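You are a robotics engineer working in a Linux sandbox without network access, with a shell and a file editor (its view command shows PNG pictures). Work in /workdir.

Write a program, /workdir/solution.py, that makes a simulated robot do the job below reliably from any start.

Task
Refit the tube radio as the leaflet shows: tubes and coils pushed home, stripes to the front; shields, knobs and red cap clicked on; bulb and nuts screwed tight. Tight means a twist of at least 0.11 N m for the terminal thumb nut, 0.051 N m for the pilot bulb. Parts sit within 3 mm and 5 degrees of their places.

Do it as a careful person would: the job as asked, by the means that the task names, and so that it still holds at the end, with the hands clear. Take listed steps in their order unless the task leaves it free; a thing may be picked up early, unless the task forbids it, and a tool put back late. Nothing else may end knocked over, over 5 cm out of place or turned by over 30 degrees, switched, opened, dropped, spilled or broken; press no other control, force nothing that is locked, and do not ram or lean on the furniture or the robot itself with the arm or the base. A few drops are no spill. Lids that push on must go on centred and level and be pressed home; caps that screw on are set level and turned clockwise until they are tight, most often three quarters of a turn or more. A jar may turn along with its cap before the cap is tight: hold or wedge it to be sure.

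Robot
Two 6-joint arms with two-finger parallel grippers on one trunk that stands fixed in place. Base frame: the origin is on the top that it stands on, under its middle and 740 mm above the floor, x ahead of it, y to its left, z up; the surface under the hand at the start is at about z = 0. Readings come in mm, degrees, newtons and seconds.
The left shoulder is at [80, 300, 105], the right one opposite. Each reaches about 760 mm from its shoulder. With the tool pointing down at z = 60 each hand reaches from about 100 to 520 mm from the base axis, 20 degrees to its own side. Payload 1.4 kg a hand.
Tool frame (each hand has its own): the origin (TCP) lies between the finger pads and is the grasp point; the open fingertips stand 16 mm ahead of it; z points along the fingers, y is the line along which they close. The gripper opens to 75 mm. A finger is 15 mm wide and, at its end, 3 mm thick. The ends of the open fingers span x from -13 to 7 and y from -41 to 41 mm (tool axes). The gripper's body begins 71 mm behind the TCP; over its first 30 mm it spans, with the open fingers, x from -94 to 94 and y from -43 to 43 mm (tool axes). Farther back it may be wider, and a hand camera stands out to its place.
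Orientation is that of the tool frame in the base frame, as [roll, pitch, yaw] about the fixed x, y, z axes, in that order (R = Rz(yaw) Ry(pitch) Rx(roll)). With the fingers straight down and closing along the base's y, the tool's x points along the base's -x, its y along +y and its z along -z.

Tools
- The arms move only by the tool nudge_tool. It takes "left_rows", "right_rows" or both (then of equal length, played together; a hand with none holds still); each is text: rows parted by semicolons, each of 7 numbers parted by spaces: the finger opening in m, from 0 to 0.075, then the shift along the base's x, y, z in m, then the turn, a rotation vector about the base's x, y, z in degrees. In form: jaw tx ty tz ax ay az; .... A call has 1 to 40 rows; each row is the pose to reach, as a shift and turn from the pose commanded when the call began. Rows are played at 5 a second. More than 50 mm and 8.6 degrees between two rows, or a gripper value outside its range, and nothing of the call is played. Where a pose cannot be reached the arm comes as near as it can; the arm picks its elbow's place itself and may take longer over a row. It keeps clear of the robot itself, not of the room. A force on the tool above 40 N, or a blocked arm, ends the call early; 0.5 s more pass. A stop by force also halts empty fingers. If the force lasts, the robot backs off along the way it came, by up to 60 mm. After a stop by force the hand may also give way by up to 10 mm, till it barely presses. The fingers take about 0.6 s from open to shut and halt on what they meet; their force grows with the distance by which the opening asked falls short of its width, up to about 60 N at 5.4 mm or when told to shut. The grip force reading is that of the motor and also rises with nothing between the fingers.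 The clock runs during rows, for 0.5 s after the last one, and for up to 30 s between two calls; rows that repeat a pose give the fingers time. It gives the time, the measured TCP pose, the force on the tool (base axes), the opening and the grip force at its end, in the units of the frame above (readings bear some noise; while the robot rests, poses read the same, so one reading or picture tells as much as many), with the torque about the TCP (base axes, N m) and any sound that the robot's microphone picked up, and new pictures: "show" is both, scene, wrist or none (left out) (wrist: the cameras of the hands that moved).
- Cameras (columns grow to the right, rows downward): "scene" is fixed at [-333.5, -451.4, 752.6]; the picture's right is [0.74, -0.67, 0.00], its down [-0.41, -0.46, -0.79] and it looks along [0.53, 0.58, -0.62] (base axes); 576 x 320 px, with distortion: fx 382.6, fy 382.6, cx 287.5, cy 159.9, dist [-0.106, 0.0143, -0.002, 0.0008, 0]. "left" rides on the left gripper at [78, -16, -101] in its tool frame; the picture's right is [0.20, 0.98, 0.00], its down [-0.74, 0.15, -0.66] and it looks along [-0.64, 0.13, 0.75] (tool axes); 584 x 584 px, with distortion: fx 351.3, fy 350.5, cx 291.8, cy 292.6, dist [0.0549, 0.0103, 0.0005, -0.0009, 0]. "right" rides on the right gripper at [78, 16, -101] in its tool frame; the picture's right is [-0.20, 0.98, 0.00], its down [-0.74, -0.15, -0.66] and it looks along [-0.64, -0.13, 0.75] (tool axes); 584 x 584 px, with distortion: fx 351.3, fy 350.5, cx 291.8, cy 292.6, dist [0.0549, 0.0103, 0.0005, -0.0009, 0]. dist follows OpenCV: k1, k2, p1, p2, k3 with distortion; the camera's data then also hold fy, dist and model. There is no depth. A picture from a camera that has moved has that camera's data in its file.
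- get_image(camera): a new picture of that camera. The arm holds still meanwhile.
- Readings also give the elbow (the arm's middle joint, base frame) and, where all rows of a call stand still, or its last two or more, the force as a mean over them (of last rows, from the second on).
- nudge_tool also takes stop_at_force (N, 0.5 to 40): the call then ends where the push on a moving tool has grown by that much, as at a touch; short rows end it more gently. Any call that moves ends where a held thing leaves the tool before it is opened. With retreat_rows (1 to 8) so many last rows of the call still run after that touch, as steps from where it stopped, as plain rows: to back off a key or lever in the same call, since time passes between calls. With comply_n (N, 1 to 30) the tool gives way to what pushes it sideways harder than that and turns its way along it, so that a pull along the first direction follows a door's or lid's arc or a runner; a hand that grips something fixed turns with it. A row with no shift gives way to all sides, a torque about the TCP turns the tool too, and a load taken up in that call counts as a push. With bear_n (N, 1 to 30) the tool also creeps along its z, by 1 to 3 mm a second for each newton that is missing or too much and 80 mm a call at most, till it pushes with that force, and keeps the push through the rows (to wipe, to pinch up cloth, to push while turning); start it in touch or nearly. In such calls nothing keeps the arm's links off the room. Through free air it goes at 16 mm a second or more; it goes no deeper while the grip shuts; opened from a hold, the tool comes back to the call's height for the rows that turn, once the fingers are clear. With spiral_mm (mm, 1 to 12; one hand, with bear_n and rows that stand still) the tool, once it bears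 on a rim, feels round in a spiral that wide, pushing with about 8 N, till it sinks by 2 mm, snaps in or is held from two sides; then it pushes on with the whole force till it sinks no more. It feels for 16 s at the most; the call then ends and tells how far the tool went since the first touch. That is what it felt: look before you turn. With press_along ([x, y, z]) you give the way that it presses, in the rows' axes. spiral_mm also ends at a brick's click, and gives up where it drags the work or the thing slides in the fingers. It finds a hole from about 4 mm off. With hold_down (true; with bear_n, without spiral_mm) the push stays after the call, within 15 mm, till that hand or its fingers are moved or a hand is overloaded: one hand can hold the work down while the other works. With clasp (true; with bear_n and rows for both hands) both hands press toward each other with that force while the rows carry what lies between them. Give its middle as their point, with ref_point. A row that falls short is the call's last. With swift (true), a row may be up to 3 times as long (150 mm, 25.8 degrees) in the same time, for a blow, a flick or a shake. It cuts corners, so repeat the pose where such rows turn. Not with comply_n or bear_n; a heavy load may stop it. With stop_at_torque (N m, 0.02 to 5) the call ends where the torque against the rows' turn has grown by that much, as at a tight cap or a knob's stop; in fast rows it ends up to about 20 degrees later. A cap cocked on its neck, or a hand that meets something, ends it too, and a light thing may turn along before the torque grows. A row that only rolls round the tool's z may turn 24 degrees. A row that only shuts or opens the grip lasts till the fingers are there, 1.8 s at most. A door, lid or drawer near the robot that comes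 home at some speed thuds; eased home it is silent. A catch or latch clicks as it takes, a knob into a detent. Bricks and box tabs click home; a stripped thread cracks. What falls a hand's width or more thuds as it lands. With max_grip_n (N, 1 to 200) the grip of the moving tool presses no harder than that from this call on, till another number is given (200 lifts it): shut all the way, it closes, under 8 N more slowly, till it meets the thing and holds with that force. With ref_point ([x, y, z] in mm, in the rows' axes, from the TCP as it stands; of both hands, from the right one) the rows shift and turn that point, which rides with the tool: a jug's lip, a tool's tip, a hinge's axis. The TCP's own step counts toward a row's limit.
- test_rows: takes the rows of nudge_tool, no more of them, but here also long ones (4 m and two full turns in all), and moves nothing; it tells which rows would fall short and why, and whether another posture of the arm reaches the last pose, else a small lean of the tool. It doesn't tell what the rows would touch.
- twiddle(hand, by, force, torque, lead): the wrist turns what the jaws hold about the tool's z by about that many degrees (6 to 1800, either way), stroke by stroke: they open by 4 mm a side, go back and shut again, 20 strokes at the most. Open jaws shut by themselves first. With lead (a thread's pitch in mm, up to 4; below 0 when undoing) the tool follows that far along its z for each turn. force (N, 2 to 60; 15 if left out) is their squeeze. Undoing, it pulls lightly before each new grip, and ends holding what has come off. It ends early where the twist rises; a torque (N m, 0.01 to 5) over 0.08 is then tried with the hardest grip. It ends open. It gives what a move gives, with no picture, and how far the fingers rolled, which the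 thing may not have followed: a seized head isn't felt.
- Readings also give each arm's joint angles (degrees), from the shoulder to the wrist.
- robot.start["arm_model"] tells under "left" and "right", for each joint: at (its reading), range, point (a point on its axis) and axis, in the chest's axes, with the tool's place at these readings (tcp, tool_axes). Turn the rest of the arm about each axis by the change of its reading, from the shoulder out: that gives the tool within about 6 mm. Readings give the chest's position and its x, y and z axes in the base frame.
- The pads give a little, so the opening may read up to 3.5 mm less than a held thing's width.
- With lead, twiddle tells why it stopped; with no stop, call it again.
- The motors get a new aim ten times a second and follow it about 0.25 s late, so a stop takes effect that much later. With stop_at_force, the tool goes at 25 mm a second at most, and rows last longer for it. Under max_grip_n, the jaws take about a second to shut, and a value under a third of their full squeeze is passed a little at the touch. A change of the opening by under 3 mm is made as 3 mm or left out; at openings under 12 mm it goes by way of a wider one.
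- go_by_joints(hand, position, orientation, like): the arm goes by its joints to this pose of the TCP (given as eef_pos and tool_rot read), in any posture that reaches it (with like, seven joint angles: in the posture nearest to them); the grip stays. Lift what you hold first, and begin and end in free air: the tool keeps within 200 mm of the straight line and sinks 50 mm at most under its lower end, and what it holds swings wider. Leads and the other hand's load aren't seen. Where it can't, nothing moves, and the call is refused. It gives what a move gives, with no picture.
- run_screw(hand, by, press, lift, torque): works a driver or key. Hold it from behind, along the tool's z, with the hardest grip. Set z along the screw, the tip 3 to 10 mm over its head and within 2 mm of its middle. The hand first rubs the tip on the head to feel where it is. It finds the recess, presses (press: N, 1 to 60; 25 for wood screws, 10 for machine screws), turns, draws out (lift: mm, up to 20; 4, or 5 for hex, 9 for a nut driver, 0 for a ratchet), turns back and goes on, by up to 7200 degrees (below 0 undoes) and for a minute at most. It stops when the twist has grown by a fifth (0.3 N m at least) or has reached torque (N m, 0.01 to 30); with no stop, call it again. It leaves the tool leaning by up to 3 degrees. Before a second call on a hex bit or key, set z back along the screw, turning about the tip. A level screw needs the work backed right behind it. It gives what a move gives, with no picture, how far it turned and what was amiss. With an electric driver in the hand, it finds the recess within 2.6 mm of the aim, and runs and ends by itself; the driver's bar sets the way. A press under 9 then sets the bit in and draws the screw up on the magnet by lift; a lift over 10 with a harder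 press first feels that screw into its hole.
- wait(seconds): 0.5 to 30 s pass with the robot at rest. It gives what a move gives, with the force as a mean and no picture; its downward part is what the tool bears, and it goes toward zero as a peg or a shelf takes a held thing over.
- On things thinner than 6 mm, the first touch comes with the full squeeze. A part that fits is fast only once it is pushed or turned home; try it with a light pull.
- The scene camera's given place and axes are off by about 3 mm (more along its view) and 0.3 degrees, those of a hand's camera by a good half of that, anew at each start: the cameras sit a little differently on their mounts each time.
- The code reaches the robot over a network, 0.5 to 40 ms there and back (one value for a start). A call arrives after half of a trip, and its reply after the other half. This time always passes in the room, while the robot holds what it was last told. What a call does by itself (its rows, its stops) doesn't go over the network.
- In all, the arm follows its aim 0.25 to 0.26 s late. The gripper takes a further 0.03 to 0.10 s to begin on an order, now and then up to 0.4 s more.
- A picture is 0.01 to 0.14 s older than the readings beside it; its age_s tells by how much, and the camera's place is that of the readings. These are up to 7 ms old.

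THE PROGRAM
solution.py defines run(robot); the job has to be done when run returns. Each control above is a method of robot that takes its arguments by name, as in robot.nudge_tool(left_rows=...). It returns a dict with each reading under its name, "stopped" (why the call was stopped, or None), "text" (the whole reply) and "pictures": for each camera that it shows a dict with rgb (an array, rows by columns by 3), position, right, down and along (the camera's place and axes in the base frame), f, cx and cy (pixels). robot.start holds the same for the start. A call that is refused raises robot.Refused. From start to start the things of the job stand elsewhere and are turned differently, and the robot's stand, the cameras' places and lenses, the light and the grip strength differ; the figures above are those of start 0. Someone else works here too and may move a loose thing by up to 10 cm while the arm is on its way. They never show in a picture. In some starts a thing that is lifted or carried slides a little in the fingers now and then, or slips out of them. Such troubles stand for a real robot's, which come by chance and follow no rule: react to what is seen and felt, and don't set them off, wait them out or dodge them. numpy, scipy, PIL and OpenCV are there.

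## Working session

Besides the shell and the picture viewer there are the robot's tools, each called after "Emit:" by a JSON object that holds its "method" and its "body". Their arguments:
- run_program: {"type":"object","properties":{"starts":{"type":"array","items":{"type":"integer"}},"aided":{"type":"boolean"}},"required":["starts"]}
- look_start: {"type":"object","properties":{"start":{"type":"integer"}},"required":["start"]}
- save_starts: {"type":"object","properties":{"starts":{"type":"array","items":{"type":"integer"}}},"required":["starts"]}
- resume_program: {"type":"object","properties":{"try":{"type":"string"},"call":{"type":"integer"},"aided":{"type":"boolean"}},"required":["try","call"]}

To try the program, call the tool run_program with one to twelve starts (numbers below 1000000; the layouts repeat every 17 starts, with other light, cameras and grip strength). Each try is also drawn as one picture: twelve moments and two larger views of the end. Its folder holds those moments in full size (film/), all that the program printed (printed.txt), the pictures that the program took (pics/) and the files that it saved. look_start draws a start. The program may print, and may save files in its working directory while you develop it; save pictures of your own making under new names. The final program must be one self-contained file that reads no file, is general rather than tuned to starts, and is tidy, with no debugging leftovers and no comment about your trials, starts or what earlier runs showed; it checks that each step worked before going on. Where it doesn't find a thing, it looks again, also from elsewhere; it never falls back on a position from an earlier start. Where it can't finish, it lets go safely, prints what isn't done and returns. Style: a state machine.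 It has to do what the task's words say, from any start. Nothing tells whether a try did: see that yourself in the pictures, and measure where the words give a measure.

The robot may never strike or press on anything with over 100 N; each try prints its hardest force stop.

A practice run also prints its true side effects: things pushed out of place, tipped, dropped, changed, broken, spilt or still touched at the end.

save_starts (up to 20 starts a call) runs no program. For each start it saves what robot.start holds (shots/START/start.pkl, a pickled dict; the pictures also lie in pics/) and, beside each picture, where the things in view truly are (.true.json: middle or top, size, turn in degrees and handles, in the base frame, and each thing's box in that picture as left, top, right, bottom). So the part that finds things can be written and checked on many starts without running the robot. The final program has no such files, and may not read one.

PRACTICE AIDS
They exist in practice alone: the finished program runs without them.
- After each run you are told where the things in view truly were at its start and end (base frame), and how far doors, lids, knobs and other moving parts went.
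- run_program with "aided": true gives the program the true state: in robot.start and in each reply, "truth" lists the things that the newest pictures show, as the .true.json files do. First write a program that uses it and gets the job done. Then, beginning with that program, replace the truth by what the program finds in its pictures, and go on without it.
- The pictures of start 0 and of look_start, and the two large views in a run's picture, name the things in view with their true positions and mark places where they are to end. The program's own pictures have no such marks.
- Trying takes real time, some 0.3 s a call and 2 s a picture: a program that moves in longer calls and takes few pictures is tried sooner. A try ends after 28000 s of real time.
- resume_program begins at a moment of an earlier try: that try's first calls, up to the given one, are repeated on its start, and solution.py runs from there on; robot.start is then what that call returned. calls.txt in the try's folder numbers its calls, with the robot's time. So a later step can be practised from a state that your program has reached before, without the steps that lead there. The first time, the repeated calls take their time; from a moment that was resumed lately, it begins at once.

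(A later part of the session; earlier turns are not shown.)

```bash
cd /workdir; cat src/65_bench.py src/70_planning.py
```

```text
# --------------------------------------------------------------------------------- the bench

class Bench:
    """What is known about the things on the table, and the moves that serve to find it out."""

    def __init__(self, robot):
        self.arms = [Arm(robot, hand) for hand in SHOULDER]
        self.chassis, self.table, self.stand = None, None, pose()
        self.fixtures, self.holders, self.clutter, self.walls, self.unexplored = [], [], [], [], []
        self.parts, self.phantoms, self.views = [], [], []
        self.strays = set()  # kinds that may have fallen, any way up and also on the chassis

    def other(self, arm):
        return self.arms[arm is self.arms[0]]

    def blocks(self, arm=None, *without):
        """All that stands about; for an arm that moves, also the other arm and the unknown."""
        blocks = stand_blocks(self.stand) + self.fixtures + self.holders + self.clutter + self.walls
        if arm:
            blocks += self.other(arm).blocks() + self.unexplored
        return blocks + [part.block() for part in self.parts if part not in without]

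    def loose(self, kind=None):
        return [part for part in self.parts if not part.step and kind in (None, part.kind)]

    def missing(self):
        return Counter(kind for kind, _ in STEPS) - Counter(part.kind for part in self.parts)

    def bears(self, part):
        """Whether a part is far enough from the table's edges to rest there."""
        return np.min([part.middle[:2] - self.table[0], self.table[1] - part.middle[:2]]) > part.kind.radius / 2

    # Moving and looking.

    def in_the_open(self, arm, joints):
        return np.all(arm.room(joints, self.blocks(arm), arm.width) > (18, 14, 45), -1)

    def park(self, arm):
        if np.abs(arm.joints - arm.parked).max() > 5:
            arm.travel(arm.parked, self.blocks(arm))

    def go(self, arm, joints, *without):
        """Move one arm through the air, with the other out of its way."""
        self.park(self.other(arm))
        arm.travel(np.asarray(joints, float), self.blocks(arm, *without))

    def look_at(self, target, direction=UP, distances=(170, 210, 260, 330), part=None):
        """One more picture of a place, from near this direction and unlike the last one."""
        options = []
        for arm in self.arms:
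            joints, eyes = arm.outlooks(target, distances)
            joints, eyes = only((joints, eyes), self.in_the_open(arm, joints))
            rays = unit(eyes - target)
            solid = [block for block in self.blocks(arm, part) if block not in self.unexplored]
            costs = (angle_between(rays, unit(direction)) + length(eyes - target) / 5
                     + np.abs(joints - arm.joints).max(1) / 8)
            for point in target + ring(12, 0, np.arange(0, 360, 90)):
                costs += 25 * ~in_sight(point, eyes, solid)
            for view in self.views[-1:] if part else ():
                costs += 2 * np.maximum(35 - angle_between(rays, unit(view.eye - target)), 0)
            options += [(costs[i], arm, joints[i]) for i in np.argsort(costs)[:20:8]]
        for _, arm, joints in sorted(options, key=lambda option: option[0]):
            try:
                self.go(arm, joints)
            except Trouble as trouble:
                print(f'Looking from elsewhere, as {trouble}.')
                continue
            self.views.append(arm.look())
            return self.views[-1]
        return None

    # The survey.

    def find_radio(self):
        for arm in self.arms:
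            if arm.tool[2, 3] < 180:
                with suppress(NoWay):
                    arm.travel(np.minimum(arm.joints - (0, 14, 4, 0, 0, 0), JOINT_HIGH), self.blocks(arm))
            self.park(arm)
        for posture in ((-22, 9, -7), (-30, 6, -7), (-26, 14, -20)):
            for arm in self.arms:
                for swing in (25, -17, -60):
                    self.go(arm, (arm.side * swing, *posture, 0, 0))
                    self.views.append(arm.look())
                arm.gains = white_balance([view.rgb for view in self.views[-3:]])
                for view in self.views[-3:]:
                    view.classify(arm.gains)
            self.chassis = find_chassis(self.views)
            if self.chassis is not None:
                leaflet = self.chassis @ pose((130, 0, -PLATE_HEIGHT), rot(1, 25))
                self.fixtures = [*chassis_blocks(self.chassis), Block(leaflet, (0, -340, 0), (100, 340, 300))]
                self.unexplored = unknown_blocks(self.chassis)
                self.measure_table(-130)
                return
        raise Trouble('the radio is not to be seen')

    def measure_table(self, margin):
        """Keep the arms over the table, and park them as far outward as it allows."""
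        for view in self.views:
            view.place()
        self.table = find_table(self.views)
        self.walls = table_walls(self.table, margin)
        for arm in self.arms:
            postures = np.array([arm.raised([arm.side * swing, 0, 0, 0, 0, 0]) for swing in range(0, 61, 5)])
            arm.parked = postures[max(0, np.sum(arm.room(postures, self.walls, 75)[:, 0] > 18) - 1)]

    def calibrate(self, arm, wanted=12):
        """Look at the plate from the postures that tell most about the arm."""
        outlooks = [arm.outlooks(placed(self.chassis, (10, y, 0)), (200, 270)) for y in (-70, 0, 70)]
        joints, eyes = joined(outlooks)
        joints = np.random.default_rng(0).permutation(joints[eyes[:, 2] > 190])[:2000]
        joints = joints[self.in_the_open(arm, joints)][:300]
        for _ in range(2 * wanted):
            if len(arm.model.sightings) >= wanted or not len(joints):
                break
            gain = np.linalg.slogdet(arm.model.doubt(joints))[1]
            if not arm.model.sightings:
                gain = -(arm.model.tool(joints) @ arm.model.mount())[:, 2, 2] * 5
            best = joints[np.argmax(gain - np.abs(joints - arm.joints).max(1) / 150)]
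            joints = joints[length(joints - best) > 25]
            with suppress(NoWay):
                self.go(arm, best)
                self.views.append(arm.look())
                learn_from_plate(self.views[-1], self.chassis, self.fixtures[1:])
        if len(arm.model.sightings) < 4:
            raise Trouble(f'the {arm.hand} camera cannot make out the plate')

    def explore(self):
        """Look over all the table within reach, and find what stands and lies on it."""
        self.unexplored = unknown_blocks(self.chassis)
        self.parts = [part for part in self.parts if part.step]
        for arm in self.arms[::-1]:
            for radius, swings in ((470, (-45, -17, 12, 40, 68)), (230, (90, 45, 0, -45, -85))):
                for target in SHOULDER[arm.hand] * (1, 1, 0) + ring(radius, 55, np.multiply(swings, arm.side)):
                    if gaps_at(target, self.walls) > -100:
                        self.look_at(target, UP, (240, 290))
        self.measure_table(25)
        shift = np.mean([arm.model.values[:3] for arm in self.arms], 0) * (0.6, 1, 0)
        self.stand = find_mast(self.views, pose(shift), self.fixtures)
        self.holders = find_holders(self.views, self.table)
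        for holder in self.holders:
            for side in (-1, 1):
                self.look_at(holder.frame[:3, 3] + 25 * UP, np.array([-1, 0.6 * side, 1]))
        filled = [Block(holder.frame, -holder.half, holder.half + 100 * UP) for holder in self.holders]
        self.clutter += find_clutter(self.views, self.table, self.blocks() + filled)
        self.take_stock()
        self.unexplored = []

    # The parts.

    def take_stock(self, place=(0, 0), radius=np.inf, hunches=()):
        """Bring the list of parts in line with what the pictures show round a place."""
        blocks, known = self.blocks(None, *self.loose()), list(hunches)
        for part in self.loose():
            views = best_views(self.views, part.middle, part.kind.radius, self.blocks(None, part))
            near = length(part.middle[:2] - place[:2]) < radius
            if not (near and views) or likeness(part.kind, part.frame[None], views)[0] > 0.1:
                known.append(part)
        self.parts = [part for part in self.parts if part.step]
        grid = table_grid(self.table, 4, place, radius)
        tall, others = ([kind for kind in self.missing() if bool(kind.pins) is pins] for pins in (True, False))
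        spots = covered_spots(self.views, grid, self.holders, 7)
        known += sightings(tall, self.views, spots, blocks)
        blocks += {tuple(part.middle // 15): part.block() for part in known
                   if part.kind.pins and part.sureness > 0.5}.values()
        known += sightings(others, self.views, spots, blocks)
        for height in (30, SHIELD.height) * (SHIELD in others):
            known += sightings([SHIELD], self.views, covered_spots(self.views, grid, self.holders, height), blocks)
        plate = np.where(self.fixtures[0].distance(grid + UP)[..., None] < 0, grid + PLATE_HEIGHT * UP, np.nan)
        known += [part for part in sightings(self.strays & set(self.missing()), self.views, plate, blocks)
                  if part.sureness > 0.33]
        for surplus, least in ((False, 0.27), (True, 0.38)):
            for part in sorted(filter(self.bears, known), key=lambda part: -part.sureness):
                rivals = self.parts + [other for other in self.phantoms if part.sureness < other.sureness + 0.1]
                allowance = usualness(part.kind, part.frame) if part.kind in self.strays else 1
                if part.sureness > least * allowance and (surplus or self.missing()[part.kind]):
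                    if not any(part.overlaps(other) for other in rivals):
                        self.parts.append(part)

    def seek(self, kinds, places, looks):
        """Look wherever the table has not been seen bare, near these places first."""
        for holder in self.holders:
            if any(self.missing()[kind] and kind.pins for kind in set(kinds) - self.strays):
                self.look_at(holder.frame[:3, 3] + 25 * UP, np.array([-0.5, 0, 1]), (260, 330))
                self.take_stock(holder.frame[:3, 3], 130)
        grid, tried = table_grid(self.table, 6), []
        reach = np.min([length((grid - shoulder)[..., :2]) for shoulder in SHOULDER.values()], 0)
        away = np.min([length((grid - place)[..., :2]) for place in places], 0)
        while len(tried) < looks and any(self.missing()[kind] for kind in kinds):
            bare = colour_share(self.views, grid + 5 * UP, bits('table')) > 0.4
            depth = ndimage.distance_transform_edt(np.pad(
                ~bare & (reach < 680) & (gaps_at(grid + 9 * UP, self.blocks() + tried) > 3), 1))[1:-1, 1:-1] * 6
            if not depth.any():
                break
            wide = depth >= min(depth.max(), 10)
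            spot = grid[wide][np.argmax((3 * np.minimum(depth, 60) - away)[wide])]
            tried.append(column(pose(spot), 45, 0, 20))
            if self.look_at(spot + 10 * UP, UP, (240, 290, 360)):
                self.take_stock(spot, 170)
        return not any(self.missing()[kind] for kind in kinds)

    def inspect(self, part, trusted):
        """What close pictures show in place of a loose part; None if it is not of its kind."""
        kind, self.views = part.kind, []
        side = -part.frame[:3, 2 if part.lying else 0]
        target = part.middle if part.lying or not kind.stripe else placed(part.frame, 18 * UP)
        for direction in (side + 0.7 * UP, side + 3 * UP, 0.9 * UP - side)[:2 + (kind is SHIELD and part.lying)]:
            self.look_at(target, direction, part=part)
        self.parts.remove(part)
        before, hunches = list(self.parts), list(refined(part, self.views, self.blocks()))
        self.take_stock(part.middle, 20 + kind.radius, hunches)
        if trusted and not any(part.overlaps(other) for other in self.parts):
            self.parts.append(max(hunches, key=lambda hunch: hunch.sureness, default=part))
        if not (trusted or part.handled or kind in self.strays or kind.pins or kind is SHIELD):
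            self.parts = [other for other in self.parts if other in before or other.sureness > 0.35]
        found = [new for new in self.loose(kind) if new not in before]
        return min(found, key=lambda new: length(new.middle - part.middle), default=None)

    def seek_stripe(self, part):
        """Look round a part till its stripe shows, as far as the arms can."""
        for looks_left in (2, 1, 0):
            part.frame, part.stripe_seen = find_stripe(part.kind, part.frame, self.views, self.blocks(None, part))
            if part.stripe_seen or not looks_left:
                return
            self.look_at(placed(part.frame, 10 * UP), 0.6 * UP - part.frame[:3, 0], part=part)

    def as_seen(self, view, frame):
        """Where a frame on the chassis is to the arm that took this picture."""
        plate = match_plate(view, self.chassis, self.blocks())
        return view.camera @ inverse(plate.frame) @ frame if plate.share > 0.5 else frame

    def gauge(self, part, home, view):
        """How far a part stands out of its place; None if the picture does not show it there."""
        home = self.as_seen(view, home)
        blocks = [block for block in self.blocks() if length((block.frame - home)[:2, 3]) > 8]
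        spread = on_table(0.4, 0, 2, 0.5)
        matches = [match_part(part.kind, shifted(home, height * UP), [view], spread, (5, 3, 2), blocks)
                   for height in np.arange(0, part.kind.gap, 3)]
        best = max(matches, key=lambda match: match.share)
        shows = best.share > 0.3 and likeness(part.kind, best.frame[None], [view])[0] > 0.12
        return best.frame[2, 3] - home[2, 3] if shows else None
# ---------------------------------------------------------------------------------- planning
# A hold is the pose of the tool in a part's frame. Costs are tables over arm, spin about the
# part's axis and hold; they are infinite where the hand cannot be.

PITCHES = np.r_[-150:-90:20, -90:-60:15, -60:61:6, 75:91:15, 110:171:20]
SIDE_PITCHES = np.r_[-120:-59:12, 60:121:12]
FOOT_PITCHES = np.r_[-150:-129:5, 130:151:5]
RAKES = np.array([rot(2, turn) @ rot(0, slant) @ rot(1, pitch) @ FINGERS_DOWN for turn in range(0, 360, 15)
                  for slant in range(-30, 31, 15) for pitch in range(-50, 51, 25)])
STRETCHED = -28.0  # the elbow's angle from which little reach is left
REGRIP = 7.0  # the cost of setting a part down and taking it anew


@lru_cache(None)
def holds(kind):
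    """All holds, and the cost of their grips; the dear ones only serve to free a part."""
    grips = [(*grip, PITCHES, rank / 4) for rank, grip in enumerate(kind.grips)]
    grips += [(height, 4, SIDE_PITCHES, REGRIP) for height in kind.side_grips]
    grips += [(kind.height - 11, 9, FOOT_PITCHES, 0.5)] * bool(kind.squat)
    tools = [pose(height * UP, rot(1, -pitches) @ FINGERS_DOWN) @ pose(-depth * UP)
             for height, depth, pitches, _ in grips]
    costs = [np.full(len(pitches), cost) for *_, pitches, cost in grips]
    return SPINS[:, None] @ np.concatenate(tools), np.concatenate(costs)


def hovering(tool, top):
    """The tool lifted till its fingers are clear of a part's top."""
    return shifted(tool, np.maximum(top - tool[..., 2, 3] + 30, 32)[..., None] * UP)


def shortfall(value, wanted, scale):
    return (np.maximum(wanted - value, 0) / scale) ** 2


def access_costs(arm, tools, top, opening, blocks, slack=0.0):
    """The cost of coming straight down to each tool pose; slack eases what counts as too tight."""
    spheres = hand_spheres(arm.hand, round(opening))
    height = (tools[..., 2, :3] @ spheres[:, :3].T - spheres[:, 3]).min(-1) + tools[..., 2, 3]
    slant = np.abs(tools[..., 2, 1])
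    costs = np.where((height + slack > 0.5) & (slant < 0.45 + slack), shortfall(height, 3, 2) + 25 * slant ** 2, np.inf)
    for stage in (hovering(tools, top), tools):
        open_ = np.isfinite(costs)
        joints = arm.model.joints(stage[open_])
        margin, room = joint_room(joints), np.full((len(joints), 3), -np.inf)
        reached = margin > max(2 - slack, 0)
        room[reached] = arm.room(joints[reached], blocks, opening)
        gap, leeway, _ = room.T
        unease = shortfall(margin, 12, 7) + shortfall(gap, 11, 4) + shortfall(leeway, 20, 7)
        unease += shortfall(joints[:, 2], STRETCHED, 9)
        costs[open_] += np.where((gap + slack > 1.5) & (leeway + slack > -12), unease, np.inf)
    return costs


def fastening_costs(arm, kind, home, hold):
    """Screws need the tool in line; a push needs a stiff posture, and a stripe must show."""
    if kind.twist:
        return np.where(angle_between(hold[..., :3, 2], -UP) < 5, 0, np.inf)
    lever = length((hold @ (-44, 0, -200, 1))[..., :2])
    costs = (lever / 70) ** 2 + (np.nan_to_num(flex(arm.hand, home @ hold, home[:3, 3])) / 0.2) ** 2
    blind = np.abs(heading(-hold @ (78, 0, -101, 1)))
    return costs + bool(kind.stripe) * shortfall(-blind, -25, 14)


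@dataclass
class Move:
    cost: float
    arm: Arm
    hold: np.ndarray
    opening: float  # 0 for a shove
    goal: np.ndarray
    to_socket: bool


class Planner:
    """Finds the next move of a part: to its socket, or to a place where a new grip helps.

    Its frames are the part's present one, the socket and any free places; each has a table.
    """
    # For parts in tight spots: slack, turn of the hand from square, added opening, cost.
    SQUEEZES = ((2, 0, -4, 4), (4, 0, -7, 12), *((1, sign * turn, turn * 0.6, 3 + turn / 8)
                                                 for turn in (14, 28, 42) for sign in (-1, 1)))

    def __init__(self, bench, part, home, shunned, regrip):
        """shunned: tool poses at which something went wrong."""
        self.bench, self.part, self.kind = bench, part, part.kind
        self.shunned, self.regrip = shunned, regrip
        self.holds, self.grip_costs = holds(self.kind)
        self.blocks = {arm: bench.blocks(arm, part) for arm in bench.arms}
        self.fastening = np.array([fastening_costs(arm, self.kind, home, self.holds) for arm in bench.arms])
        self.frames = [part.frame, home]
        self.tables = [self.costs(part.frame), self.costs(home, self.kind.rise)]
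        self.squeezes = np.zeros((*self.fastening.shape, 4))
        if not (self.kind.pins or part.step):
            self.fastening = np.minimum(self.fastening, REGRIP + np.min(self.costs(home) + self.fastening))
        if self.kind.squat:  # held steeply, it shows too little of its face
            self.fastening += shortfall(45, angle_between(self.holds[..., :3, 2], -UP), 8)
        self.fastening[..., self.grip_costs >= REGRIP] = np.inf

    def tools(self, frame, turn=0.0):
        tools = frame @ self.holds
        return pose(tools[..., :3, 3], rot(2, turn) @ tools[..., :3, :3])

    def costs(self, frame, rise=0.0, squeeze=(0, 0, 0, 0)):
        slack, turn, wider, extra = squeeze
        top, tools = self.kind.extent(frame)[1] + rise, self.tools(frame, turn)
        extra = extra + self.grip_costs
        for tool in self.shunned:
            alike = np.sum(tools[..., :3, :3] * tool[:3, :3], (-1, -2)) > 2.8
            extra = extra + 5 * alike * (length(tools[..., :3, 3] - tool[:3, 3]) < 50)
        opening = min(self.kind.opening + wider, 75)
        if turn:
            fingers = moved_spheres(tools, hand_spheres('left', round(opening)))
            extra = np.where(clearance(fingers, [self.part.block()]) > 2, extra, np.inf)
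        return np.array([access_costs(arm, tools, top, opening, blocks, slack) + extra
                         for arm, blocks in self.blocks.items()], np.float32)

    def add_squeezes(self):
        for squeeze in self.SQUEEZES:
            if self.part.lying or not squeeze[1]:
                costs = self.costs(self.part.frame, 0, squeeze)
                self.squeezes[costs < self.tables[0]] = squeeze
                self.tables[0] = np.minimum(self.tables[0], costs)

    def add_stations(self):
        """Free places on the table, each with the ways in which the part may rest there."""
        spots = np.mgrid[80:520:20, -640:641:20, 25:26].reshape(3, -1).T.astype(float)
        room = np.minimum(gaps_at(spots, self.bench.blocks(None, self.part), 100.0),
                          gaps_at(spots, stand_blocks(self.bench.stand) + self.bench.walls, 200.0) - 30)
        reach = [length((spots - shoulder)[:, :2]) for shoulder in SHOULDER.values()]
        awkward = [np.abs(distance - 330) / 8 for distance in (*reach, np.max(reach, 0))]
        upright, lying, _ = self.kind.rests
        rests = [upright] if self.kind is not BULB else []
        if self.part.frame[2, 2] < -0.7 and self.kind.squat:
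            lying = self.kind.resting(102)  # so low, the hand turns it less; it tips the rest of the way
        if self.part.frame[2, 2] < 0.7:
            rests += list(SPINS[::4] @ lying)
        for unease in awkward * 3:
            best = np.argmax(room - unease - 1000 * (room < self.kind.height / 2 + 15))
            if room[best] >= self.kind.height / 2 + 15:
                self.frames += [pose(spots[best] * [1, 1, 0]) @ rest for rest in rests]
                self.tables += [self.costs(frame) + shortfall(room[best], 100, 50)
                                for frame in self.frames[len(self.tables):]]
                room[length(spots - spots[best]) < 110] = 0

    def turns(self, costs):
        """The costs for each turn of a striped part about its axis; others need only the best."""
        if self.kind.stripe:
            return np.array([np.roll(costs, -turn, 1) for turn in range(len(SPINS))])
        return costs.min(1, keepdims=True)[None]

    def look_ahead(self):
        """For each hold: the least cost to the end, and the frame and turn to go to first."""
        ahead = self.fastening if self.part.step else self.turns(self.tables[1] + self.fastening)[0]
        target, turn = np.full(ahead.shape, int(not self.part.step)), np.zeros(ahead.shape, int)
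        for index in list(range(2, len(self.frames))) * 3:
            there = self.turns(self.tables[index])
            through = there + self.regrip + (there + ahead).min((1, 2, 3), keepdims=True)
            least = through.min(0)
            better = least < ahead
            target[better], turn[better], ahead[better] = index, through[:, better].argmin(0), least[better]
        return [np.broadcast_to(table, self.fastening.shape) for table in (ahead, target, turn)]

    def cheapest(self, ahead, target, turn):
        """The least cost to the end, and the table entries at which its first move begins and ends."""
        total = self.tables[0] + ahead
        arm, spin, hold = best = np.unravel_index(np.argmin(total), total.shape)
        if self.kind.stripe or self.part.step:
            spin = (spin + turn[best]) % len(SPINS)
        else:
            spin = np.argmin(self.tables[target[best]][arm, :, hold])
        return total.min(), (0, *best), (target[best], arm, spin, hold)

    def hand_at(self, entry):
        """The arm, tool pose and opening that a table entry stands for."""
        _, turn, wider, _ = self.squeezes[entry[1:]] * (entry[0] == 0)
        tool = self.tools(self.frames[entry[0]], turn)[entry[2:]]
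        return self.bench.arms[entry[1]], tool, min(self.kind.opening + wider, 75)

    def objection(self, entry):
        """The added cost if the robot would not take the hand there, close by, or push from there."""
        (arm, tool, opening), frame = self.hand_at(entry), self.frames[entry[0]]
        hover = hovering(tool, self.kind.extent(frame)[1] + self.kind.rise * (entry[0] == 1))
        push = -25 * UP * bool(entry[0] == 1 or self.part.step) * (not self.kind.twist)
        self.bench.park(self.bench.other(arm))
        aims = [arm.aim_for(near) for near in (hover, tool, *shifted(tool, ring(5, 0, np.arange(0, 360, 90))))]
        refused = arm.would_refuse([*aims, arm.aim_for(tool, push, frame[:3, 3])], opening)
        return np.inf if refused[:2].any() else refused[2:] @ (3, 3, 3, 3, 6)

    def next_move(self):
        """The first move of the cheapest way to the socket; None if there is no way."""
        if self.cramped() and (move := self.rake()):
            return move
        good = np.min(self.tables[1] + self.fastening) + self.regrip * (1 + (self.kind is BULB))
        resorts = [self.add_squeezes] + [self.add_stations] * (not self.part.step)
        objections, outlook = {}, self.look_ahead()
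        while len(objections) < 400:
            cost, first, last = self.cheapest(*outlook)
            if resorts and not cost < good:
                resorts.pop(0)()
                outlook = self.look_ahead()
            elif not np.isfinite(cost):
                break
            elif first in objections and last in objections:
                arm, tool, opening = self.hand_at(first)
                goal = self.frames[last[0]] @ SPINS[last[2] - first[2]]
                return Move(cost, arm, inverse(self.part.frame) @ tool, opening, goal, last[0] < 2)
            else:
                entry = last if first in objections else first
                objections[entry] = self.objection(entry)
                self.tables[entry[0]][entry[1:]] += objections[entry]
                if entry[0] and objections[entry]:
                    outlook = self.look_ahead()
        return self.part.lying and self.kind.length < 72 and self.end_to_end(outlook[0]) or self.rake()

    def end_to_end(self, ahead):
        """A short part is taken by its ends and laid on a free place."""
        kind, start, moves = self.kind, self.part.frame, []
        top, opening = kind.extent(start)[1], min(kind.length + 9, 75)
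        depths = pose(np.outer((min(kind.radius - 18, -3), -10), UP))
        ends = SPINS[:, None] @ pose(kind.middle, rot(0, np.array([-90, 90]))) @ depths[:, None, None]
        ends = ends.reshape(-1, 4, 4)
        goals = self.frames @ max(SPINS, key=lambda spin: (kind.rests[1] @ spin)[2, :3] @ start[2, :3])
        onward = [[np.min(self.turns(table) + ahead) if index > 1 else np.inf]
                  for index, table in enumerate(self.tables)]
        for arm, blocks in self.blocks.items():
            costs = access_costs(arm, goals[:, None] @ ends, top, opening, blocks) + onward
            costs += access_costs(arm, start @ ends, top, opening, blocks, 3)
            moves += [Move(cost.min(), arm, hold, opening, goals[np.argmin(cost)], False)
                      for hold, cost in zip(ends, costs.T) if np.isfinite(cost.min())]
        return self.first_allowed(moves)

    def cramped(self):
        """Whether the part lies close to something, and the hand has failed there."""
        room = clearance(moved_spheres(self.part.frame, self.kind.spheres()), self.bench.blocks(None, self.part))
        return room < 15 and any(length(tool[:3, 3] - self.part.middle) < 35 for tool in self.shunned)

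    def escapes(self):
        """Free shifts over the table that give the part more room or easier reach, with their gains."""
        ways = ring(np.arange(0, 81, 5), 0, np.arange(0, 360, 15)[:, None] + heading(self.part.frame[:3, 2]))
        spheres = moved_spheres(pose(ways) @ self.part.frame, self.kind.spheres())
        room = clearance(spheres, self.bench.blocks(None, self.part) + table_walls(self.bench.table, -20), 40.0)
        reach = np.min([length((self.part.middle + ways - shoulder)[..., :2]) for shoulder in SHOULDER.values()], 0)
        ease = room - np.maximum(np.abs(reach - 340) - 160, 0) / 3 - length(ways) / 6
        gains = (ease - ease[0, 0]) * np.logical_and.accumulate(room > min(room[0, 0], 3) - 0.5, 1)
        return [(way[np.argmax(gain)], gain.max()) for way, gain in zip(ways, gains) if gain.max() > 2]

    def rake(self):
        """Shut fingers come down as far behind a low part as they can, and shove or roll it free."""
        part, top, moves = self.part, self.kind.extent(self.part.frame)[1], []
        tips = hand_spheres('left', 0)[hand_spheres('left', 0)[:, 2] > -20]
        escapes = self.escapes() if (part.lying or self.kind.squat) and not part.step else []
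        for (way, gain), behind in itertools.product(escapes, np.radians([100, 65, 45, 25, 5])):
            side = np.cos(behind) * UP - np.sin(behind) * unit(way)
            tools = pose(part.middle + 70 * side, RAKES) @ pose(-15 * UP)
            for _ in range(5):
                gaps = clearance(moved_spheres(tools, tips), [part.block()], 70.0)
                tools = shifted(tools, np.outer(2 - 3.5 * side[2] - gaps, side))
            unsure = max(side[2], 0) * (8 + 30 * (unit(way) @ part.frame[:3, 2]) ** 2)
            for arm, blocks in self.blocks.items():
                costs = np.full(len(tools), unsure - gain / 2)
                for share in (0, 1, 0.6, 0.3):
                    free = np.isfinite(costs)
                    costs[free] += access_costs(arm, shifted(tools[free], share * way), top, 0, blocks, 1) / 3
                moves += [Move(costs[i], arm, inverse(part.frame) @ tools[i], 0, shifted(part.frame, way), False)
                          for i in np.argsort(costs)[:2] if np.isfinite(costs[i])]
        return self.first_allowed(moves)

    def first_allowed(self, moves):
        """The cheapest of these moves for which the robot would take the hand to the part."""
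        top = self.kind.extent(self.part.frame)[1]
        for move in sorted(moves, key=lambda move: move.cost):
            arm, tool = move.arm, self.part.frame @ move.hold
            self.bench.park(self.bench.other(arm))
            if not arm.would_refuse([arm.aim_for(near) for near in (hovering(tool, top), tool)], move.opening).any():
                return move
        return None
```

```bash
cd /workdir; cat src/44_finding.py src/40_vision.py
```

```text
# ------------------------------------------------------------------ finding things in pictures

def on_table(shift, turn, height=0.0, tilt=0.0):
    """The spread of a thing that rests on something level."""
    spread = np.diag([shift, shift, height, tilt, tilt, turn])
    return spread[:, spread.any(0)]


def spotted(frames, points):
    """The same points in each of many frames."""
    return points @ np.swapaxes(frames[:, :3, :3], 1, 2) + frames[:, None, :3, 3]


def find_leaflet(views, chassis):
    """The block taken by the sheet that leans back behind the chassis; None if it does not show."""
    def sheet(y, up):
        return np.stack(np.broadcast_arrays(0.45 * up, y, 0.89 * up), -1).reshape(-1, 3)

    along, up, ends = np.linspace(-195, 195, 9), np.arange(15, 150, 25), np.array([[-1], [1]])
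    paper = np.r_[sheet(along, 10), sheet(ends * 200, up)]
    table = np.r_[sheet(along, 0) - (10, 0, 0), sheet(ends * 222, up)]
    colours = np.repeat([bits(LIGHT), bits('table wood')], [len(paper), len(table)])
    behind = placed(chassis, sheet(1.5 * along, 60) + (180, 0, -PLATE_HEIGHT))
    blocks = chassis_blocks(chassis)[:2]
    views = sorted(views, key=lambda view: -view.sees(behind, blocks).sum() / length(view.eye - behind[4]))[:12]

    def score(frames):
        points = spotted(frames, np.r_[paper, table])
        return np.tanh(sum(agreement(view, points, colours) * view.sees(points, blocks) for view in views) / 3).mean(1)

    def contour(frame, view):
        edges = joined([stroke(*sheet(ends * 210, 0), -UP, LIGHT, 'table', 60)]
                       + [stroke(*sheet(y, np.array([0, 280])), (0, y, 0), LIGHT, 'any', 30) for y in (-210, 210)])
        return only(edges, in_sight(placed(frame, edges[0]), view.eye, blocks))

    frames = np.array([search(score, chassis @ pose((x, 0, -PLATE_HEIGHT)), on_table(1, 1) * (15, 70, 5), 5, 200)
                       for x in (125, 160, 195, 230)])
    scores = score(frames)
    if scores.max() < 0.3:
        return None
    frame = match_edges(views, contour, frames[np.argmax(scores)], on_table(8, 2), (10, 6, 4), 4).frame
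    return Block(frame @ pose(axes=rot(1, 26)), (-2, -213, 0), (150, 213, 300))


def colour_share(views, points, colours, far=700, blocks=()):
    """The share of the pictures in which each point has one of its colours; NaN if none shows it."""
    votes, seen = np.zeros((2, *points.shape[:-1]))
    for view in views:
        weight = np.maximum(1 - length(points - view.eye) / far, 0) ** 2
        classes = view.classes_at(view.project(points))
        if blocks:
            classes *= view.sees(points, blocks)
        votes += weight * (classes & colours > 0)
        seen += weight * (classes > 0)
    return votes / np.where(seen > 0.03, seen, np.nan)


def table_grid(table, step, place=(0, 0), radius=np.inf):
    low, high = np.clip(np.add.outer((-radius, radius), place[:2]), table[0] + (10, 20), table[1] - 20)
    return np.dstack(np.mgrid[low[0]:high[0] + 2 * step:step, low[1]:high[1] + 2 * step:step, :1])


def boxes_round(mask, grid, least, height):
    """A block over each patch of a mask that covers at least so many square mm."""
    labels, count = ndimage.label(mask)
    step, blocks = grid[1, 0, 0] - grid[0, 0, 0], []
    for patch in (grid[labels == label + 1] for label in range(count)):
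        if len(patch) * step ** 2 >= least:
            middle, size, turn = cv2.minAreaRect(np.float32(patch[:, :2]))
            half = (np.array(size) + step) / 2
            blocks.append(Block(pose((*middle, 0), rot(2, turn)), (*-half, 0), (*half, height)))
    return blocks


def find_holders(views, table):
    grid = table_grid(table, 4)
    wood = colour_share(views, grid + HOLDER_HEIGHT * UP, bits('wood')) > 0.4
    wood = ndimage.binary_closing(ndimage.binary_opening(wood), iterations=4)
    wood &= colour_share(views, grid + HOLDER_HEIGHT * UP, bits('table')) < 0.25
    return boxes_round(ndimage.binary_opening(ndimage.binary_fill_holes(wood), np.ones((2, 2))),
                       grid, 4000, HOLDER_HEIGHT)


def find_clutter(views, table, blocks):
    """Blocks over all else that is tall and covers a good piece of the table."""
    grid = table_grid(table, 8)
    low = colour_share(views, grid, bits('table'), 1000) < 0.45
    low[low] = gaps_at(grid[low], blocks) > 20
    tall = low.copy()
    for height, most in ((0, 0.45), (60, 0.85)):
        tall[tall] = colour_share(views, grid[tall] + height * UP, bits('table'), 1000, blocks) < most
    broad = ndimage.binary_opening(tall, np.hypot(*np.ogrid[-3:4, -3:4]) < 3.3)
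    tall = ndimage.binary_dilation(broad, iterations=6, mask=low)
    return boxes_round(ndimage.binary_dilation(tall, iterations=3), grid, 1500, 195)


def best_views(views, point, size, blocks, count=4):
    """Near pictures that show a point and its surroundings, from differing directions."""
    around = point + np.r_[ring(size, 0, np.arange(0, 360, 90)), [(0, 0, 0), (0, 0, size)]]
    views = [view for view in views if length(view.eye - point) < 560 and view.classes_at(view.project(point))]
    worth = np.array([view.sees(around, blocks).mean() ** 3 * 300 / length(view.eye - point) for view in views])
    rays, chosen = unit(np.reshape([view.eye for view in views], (-1, 3)) - point), []
    while len(chosen) < count and worth.max(initial=0) > 0.15:
        best = np.argmax(worth)
        chosen.append(views[best])
        worth *= np.minimum(angle_between(rays, rays[best]) / 35, 1)
    return chosen


def likeness(kind, frames, views):
    """From 0 to 1: how well the colours in and round each frame suit a part of this kind."""
    points, normals, colours, weights = kind.looks(frames[-1]).skin
    points, normals = spotted(frames, points), normals @ np.swapaxes(frames[:, :3, :3], 1, 2)
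    sums = np.zeros((4, len(frames)))
    for view in views:
        facing = np.sum(normals * unit(view.eye - points), -1)
        inside, outside = (view.classes_at(view.project(points + reach * normals))
                           for reach in (0, 2.5 + kind.radius / 6))
        face = weights * np.maximum(facing - 0.15, 0) * (inside > 0)
        rim = weights * np.maximum(0.4 - np.abs(facing), 0) * (outside > 0)
        apart = 0.5 * (outside & colours == 0) + 0.5 * (outside & bits('table wood') > 0)
        sums += [terms.sum(1) for terms in (face * (inside & colours > 0), face, rim * apart, rim)]
    sums[1::2] += weights.sum() * np.array([[0.01], [0.002]])
    return sums[0] / sums[1] * (0.2 + 0.8 * sums[2] / sums[3])


def match_part(kind, frame, views, spread, reaches, blocks=(), start=np.zeros(6)):
    """Fit a part by its edges; the turns of the spread and the first twist are about its middle."""
    def contour(centred, view):
        points, *rest = kind.looks(frame).contour(placed(inverse(centred), view.eye) + kind.middle)
        points = points - kind.middle
        return only((points, *rest), in_sight(placed(centred, points), view.eye, blocks))
    match = match_edges(views, contour, frame @ pose(kind.middle), spread, reaches, start=start)
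    match.frame = match.frame @ pose(-kind.middle)
    return match


def find_stripe(kind, frame, views, blocks):
    """The frame turned so that its stripe is where the pictures show or hide it, and whether
    it shows."""
    colours, top = kind.stripe
    radius, angles = kind.corners[1, 0], np.arange(180, 540)
    points = placed(frame, ring(radius, np.linspace(3, top - 2, 7)[:, None], angles))
    normals = ring(1, 0, angles) @ frame[:3, :3].T
    width = int(np.degrees(4 / radius))
    contrast, seen = np.zeros((2, 360))
    for view in views:
        facing = np.median(np.sum(normals * unit(view.eye - points), -1) * view.sees(points, blocks), 0)
        green = cv2.remap(view.rgb[..., 1], np.float32(view.project(points)), None, cv2.INTER_LINEAR)
        shade = ndimage.uniform_filter1d(np.log(green + 8.0), width // 2 | 1, mode='wrap')
        shade *= 1 if colours == LIGHT else -1
        flanks = np.maximum(np.roll(shade, width, 1), np.roll(shade, -width, 1))
        contrast = np.maximum(contrast, np.median(shade - flanks, 0) * (facing > 0.35))
        seen += facing > 0.5
    if contrast.max() < 0.3:
        hidden = np.argmin(ndimage.gaussian_filter1d(seen, 40, mode='wrap'))
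        return frame @ pose(axes=rot(2, hidden * (seen[0] > 0))), False
    frame = frame @ pose(axes=rot(2, np.argmax(contrast)))
    sides = joined([stroke((-radius, y, 1), (-radius, y, top - 1), (0, y, 0), colours, 'any', 10) for y in (-2, 2)])
    spread = np.r_[0, 0, 0, 2 * frame[:3, 2]][:, None]
    return match_edges(views[-1:], lambda *_: sides, frame, spread, (3, 2)).frame, True


def sureness(kind, frame, views, blocks):
    """From 0 to 1: how well a part in this frame suits the pictures' colours and edges."""
    edges = [match_part(kind, frame, [view], on_table(1.5, 1, 1), (4, 2), blocks).share for view in views]
    return np.sqrt(likeness(kind, frame[None], views)[0]) * np.mean(edges)


def closer_fit(kind, frame, views, blocks, shift):
    """The best frame near the given one for a part at rest."""
    back, lying = pose(-kind.middle), abs(frame[2, 2]) < 0.7
    frame = search(lambda frames: likeness(kind, frames @ back, views), frame @ pose(kind.middle),
                   on_table(shift, 10 * lying), 3, 40) @ back
    reaches = (13, 9, 6, 3) if lying and kind.length > 50 else (6, 3)
    return match_part(kind, frame, views, on_table(3, 5 * lying), reaches, blocks).frame


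def find_mast(views, frame, blocks):
    views = best_views(views, placed(frame, (40, 0, 30)), 30, blocks)
    return closer_fit(MAST_FOOT, frame, views, blocks, 8) if views else frame


def usualness(kind, frames):
    """Parts are seldom upside down, and tubes seldom lie. A nut looks much the same either way up."""
    return np.where(frames[..., 2, 2] < (0.7 if kind.glass else -0.7), 0.97 if kind is NUT else 0.7, 1)


def has_room(kind, frames, blocks):
    return clearance(moved_spheres(frames, kind.spheres()[bool(kind.pins):]), blocks) > -12


def covered_spots(views, grid, holders, height):
    """The grid laid over the table and the holders; NaN where nothing shows this high over them."""
    spots, ground = grid.astype(float), np.full(grid.shape[:2], bits('table'))
    for holder in holders:
        over = holder.distance(grid + UP) < 0
        spots[over, 2], ground[over] = HOLDER_HEIGHT, bits('table wood')
    return np.where(colour_share(views, spots + height * UP, ground)[..., None] < 0.55, spots, np.nan)


def guesses(kinds, views, spots, blocks):
    """Rough frames of parts that rest on a grid of spots 4 mm apart."""
    covered = np.isfinite(spots[..., 0])
    covered[covered] = gaps_at(spots[covered] + 7 * UP, blocks) > 4
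    depth = ndimage.distance_transform_edt(covered) * 4 * bool(kinds)
    cells = np.argwhere(depth > 5)
    for tile in np.unique(cells // 12, axis=0):
        inside = cells[(cells // 12 == tile).all(1)]
        places, depths = spots[tuple(inside.T)], depth[tuple(inside.T)]
        seeing = best_views(views, places[np.argmax(depths)] + 15 * UP, 14, blocks)
        for kind in kinds if seeing else ():
            tried = places[(inside % (1 + (kind.radius > 10)) == 0).all(1) & (depths > kind.radius / 3)]
            upright, lying, inverted = kind.rests
            sunk = tried - kind.pins * UP * (tried[:, 2:] == HOLDER_HEIGHT)
            for frames in (pose(sunk) @ upright, pose(tried)[:, None] @ [inverted, *SPINS[::3] @ lying]):
                frames = frames.reshape(-1, 4, 4)
                middles = spotted(frames, kind.middle[None])[:, 0]
                frames = frames[colour_share(seeing, middles, np.bitwise_or.reduce(kind.colours)) > 0.2]
                frames = frames[has_room(kind, frames, blocks)]
                if len(frames):
                    scores = likeness(kind, frames, seeing) * usualness(kind, frames)
                    yield Part(kind, frames[np.argmax(scores)], scores.max())


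def refined(part, views, blocks):
    """A part fitted anew to the pictures; one that is easily mistaken is tried both ways round."""
    kind, seeing = part.kind, best_views(views, part.middle, part.kind.radius, blocks)
    axis = UP if part.lying else np.array([1, 0, 0])
    for turn in (0, 180)[:bool(seeing) * (1 + (part.lying or kind.squat or kind is SHIELD))]:
        start = twisted(part.frame @ pose(kind.middle), np.r_[0, 0, 0, turn * axis]) @ pose(-kind.middle)
        found = closer_fit(kind, start, seeing, blocks, kind.radius / 4)
        judges = best_views(seeing, placed(found, kind.middle), kind.radius, blocks)
        if judges and has_room(kind, found, blocks):
            trust = usualness(kind, found) * (1 - 0.25 / len(judges) ** 2)
            yield Part(kind, found, trust * sureness(kind, found, judges, blocks))


def sightings(kinds, views, spots, blocks):
    """Likely parts of these kinds; several may claim the same place."""
    rough = sorted(guesses(kinds, views, spots, blocks), key=lambda guess: -guess.sureness)
    for kind in kinds:
        for guess in [guess for guess in rough if guess.kind is kind and guess.sureness > 0.15][:30]:
            yield from refined(guess, views, blocks)
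# ---------------------------------------------------------------------------------- pictures

def camera_pose(data):
    axes = np.array([data['right'], data['down'], data['along']], float).T
    return pose(data['position'], Rotation.from_matrix(axes).as_matrix())


def white_balance(pictures):
    """Gains that give the table its usual green in one camera's pictures."""
    pixels = np.concatenate([rgb[::4, ::4].reshape(-1, 3) for rgb in pictures]).astype(float)
    red, green, blue = pixels.T
    table = (green ** 2 > 1.3 * red * blue) & (green > np.maximum(red, blue)) & (green > 50)
    return TABLE_GREEN / np.median(pixels[table], 0) if table.sum() > 200 else np.ones(3)


class View:
    """A picture of a hand camera, with the colour classes of all that the hand leaves free."""

    def __init__(self, data, model, joints, width, gains):
        self.model, self.joints, self.width = model, joints, width
        self.focus, self.centre = np.array([data['f'], data['fy']]), np.array([data['cx'], data['cy']])
        self.distortion, self.rgb = data['dist'], data['rgb']
        self.place()
        self.classify(gains)

    def place(self):
        self.camera = self.model.tool(self.joints) @ self.model.mount()
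        self.eye = self.camera[:3, 3]

    def classify(self, gains):
        smooth = cv2.GaussianBlur(self.rgb.astype(np.float32), (0, 0), 0.7) * np.float32(gains)
        white = np.float32(255 * min(gains))  # keeps glare free of a tint
        hsv = cv2.cvtColor(np.minimum(smooth, white), cv2.COLOR_RGB2HSV)
        hsv[..., 0] = (hsv[..., 0] + 60) % 360 - 60
        self.classes = np.full(hsv.shape[:2], bits('any'), np.uint16)
        for name, ranges in COLOURS.items():
            self.classes[cv2.inRange(hsv, *np.array(ranges, float).T.copy()) > 0] |= bits(name)
        hulls = [list(itertools.product((-95, 10), (-70, 70), (-90, -58)))]
        for side in (-1, 1):
            hulls.append([(x, side * (self.width / 2 + y), depth) for depth in (16, -22, -38, -52, -68)
                          for x in finger_section(depth)[:2] for y in (0, finger_section(depth)[2])])
        for hull in hulls:
            seen = placed(inverse(self.model.mount()), hull)
            corners = cv2.convexHull(np.int32(seen[:, :2] / seen[:, 2:] * self.focus + self.centre))
            cv2.fillConvexPoly(self.classes, corners, 0)
            cv2.polylines(self.classes, [corners], True, 0, 5)

    def project(self, points):
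        seen = (points - self.eye) @ self.camera[:3, :3]
        flat = np.clip(seen[..., :2] / np.maximum(seen[..., 2:], 1e-3), -2, 2)
        square = np.sum(flat ** 2, -1, keepdims=True)
        k1, k2, p1, p2 = self.distortion[:4]
        scale = 1 + square * (k1 + k2 * square) + 2 * flat @ [[p2], [p1]]
        return (flat * scale + square * (p2, p1)) * self.focus + self.centre

    def classes_at(self, pixels):
        """Zero where a pixel is outside the picture or shows the hand."""
        column, row = np.moveaxis(np.rint(pixels).astype(int), -1, 0)
        rows, columns = self.classes.shape
        inside = (row >= 0) & (row < rows) & (column >= 0) & (column < columns)
        return self.classes[row * inside, column * inside] * inside

    def sees(self, points, blocks):
        seen = self.classes_at(self.project(points)) > 0
        seen[seen] = in_sight(points[seen], self.eye, blocks)
        return seen

    def edges(self, frame, contour, reach):
        """Seek the edge across each contour point, up to reach pixels away.

        Gives how each point moves with a twist of the frame and with the contour's growth, how
        far off its edge is, and how sure that edge is.
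        """
        points, tangents, outward, inner, outer = contour
        points = placed(frame, points)
        pixels = self.project(points)
        slope = np.stack([self.project(points + step) - pixels for step in np.eye(3) / 100], -1) * 100
        normal = unit(turned(slope @ frame[:3, :3], tangents))[:, ::-1] * (1, -1)
        normal *= np.sign(np.sum(normal * turned(slope @ frame[:3, :3], outward), -1))[:, None]
        offsets = np.arange(-reach - 2.5, reach + 2.6, 0.5)
        across = np.float32(pixels[:, None] + offsets[:, None] * normal[:, None])
        colours = cv2.remap(self.rgb, across, None, cv2.INTER_CUBIC).astype(float)
        classes = self.classes_at(across)
        step = length(colours[:, 7:-3] + colours[:, 6:-4] - colours[:, 4:-6] - colours[:, 3:-7])
        before, after = classes[:, :-10], classes[:, 10:]
        fits = (before & inner[:, None] > 0) * 0.7 + 0.3
        fits *= ((after & outer[:, None] > 0) & (after & inner[:, None] == 0)) * 0.5 + 0.5
        peaks = (step >= np.roll(step, 1, 1)) & (step >= np.roll(step, -1, 1))
        peaks[:, [0, -1]] = False
        sure = peaks * fits * step / (step + 30) * (before > 0) * (after > 0)
        best = np.argmax(sure * (1 - 0.3 * np.abs(offsets[5:-5]) / reach), 1)
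        low, top, high = (step[np.arange(len(best)), (best + i) % step.shape[1]] for i in (-1, 0, 1))
        miss = offsets[best + 5] + 0.25 * (high - low) / np.maximum(2 * top - high - low, 1e-3)
        shift, lever = np.einsum('ni,nij->nj', normal, slope), points - frame[:3, 3]
        change = np.c_[shift, np.radians(np.cross(lever, shift)), np.sum(lever * shift, 1)]
        seen = (classes[:, len(offsets) // 2 - 5] > 0) & (classes[:, len(offsets) // 2 + 5] > 0)
        return change[seen], miss[seen], sure[np.arange(len(best)), best][seen]


def in_sight(points, eyes, blocks):
    """Whether no block stands between points and eyes."""
    shares = np.linspace(0.14, 0.9, 24 if blocks else 1)[:, None] ** 2
    rays = points[..., None, :] + (eyes - points)[..., None, :] * shares
    return clearance(np.insert(rays, 3, 0, -1), blocks, 0.1) > 0


@dataclass
class Match:
    frame: np.ndarray
    covariance: np.ndarray
    found: float  # contour points that have their edge
    share: float  # ... as a share of those in view


def match_edges(views, contour_of, frame, spread, reaches, noise=1.0, start=np.zeros(6)):
    """Move a frame till its contour lies on the edges of the pictures.

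    The columns of spread are the twists by which the frame may be off, one deviation each.
    The contour's size may be a little off too, and blur may swell it.
    """
    spread = np.c_[spread, np.zeros((6, 2))]
    state = np.linalg.lstsq(spread, start, rcond=None)[0]
    for reach in reaches:
        now = twisted(frame, spread @ state)
        contours = [(view, contour_of(now, view)) for view in views]
        edges = [view.edges(now, contour, reach) for view, contour in contours if len(contour[0])]
        if not edges:
            return Match(frame, spread @ spread.T, 0, 0)
        change, miss, sure = (np.concatenate(column) for column in zip(*edges))
        change = np.c_[change[:, :6] @ spread[:, :-2], 0.012 * change[:, 6], np.full(len(miss), 0.5)]
        step, state[-2:] = np.zeros_like(state), 0
        for scale in np.geomspace(reach, max(0.9, reach / 4), 5):
            weight = sure / (1 + ((miss - change @ step) / scale) ** 2) ** 2 / noise ** 2
            normal = change.T * weight @ change + np.eye(len(state))
            step = np.linalg.solve(normal, change.T @ (weight * miss) - state)
        state = state + step
    found = np.sum(np.minimum(1, 2.5 * sure) * (np.abs(miss - change @ step) < 1.2))
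    return Match(twisted(frame, spread @ state), spread @ np.linalg.solve(normal, spread.T),
                 found, found / max(len(miss), 1))


def agreement(view, points, colours):
    """For each point: 1 if it shows one of its colours, -1 if another, 0 if it is not seen."""
    classes = view.classes_at(view.project(points))
    return (classes & colours > 0) * 2.0 - (classes > 0)


def search(score, frame, spread, rounds=4, count=600):
    """The best of many random frames round the given one, closing in round by round."""
    random = np.random.default_rng(0)
    best = np.zeros(spread.shape[1])
    for scale in 1.3 * 0.55 ** np.arange(rounds):
        states = best + scale * random.normal(size=(count, len(best))) * (np.arange(count) > 0)[:, None]
        twists = states @ spread.T
        frames = pose(frame[:3, 3] + twists[:, :3], from_rotvec(twists[:, 3:]) @ frame[:3, :3])
        scores = score(frames) - 0.002 * np.sum(states ** 2, 1)
        best = states[np.argmax(scores)]
    return twisted(frame, spread @ best)
```

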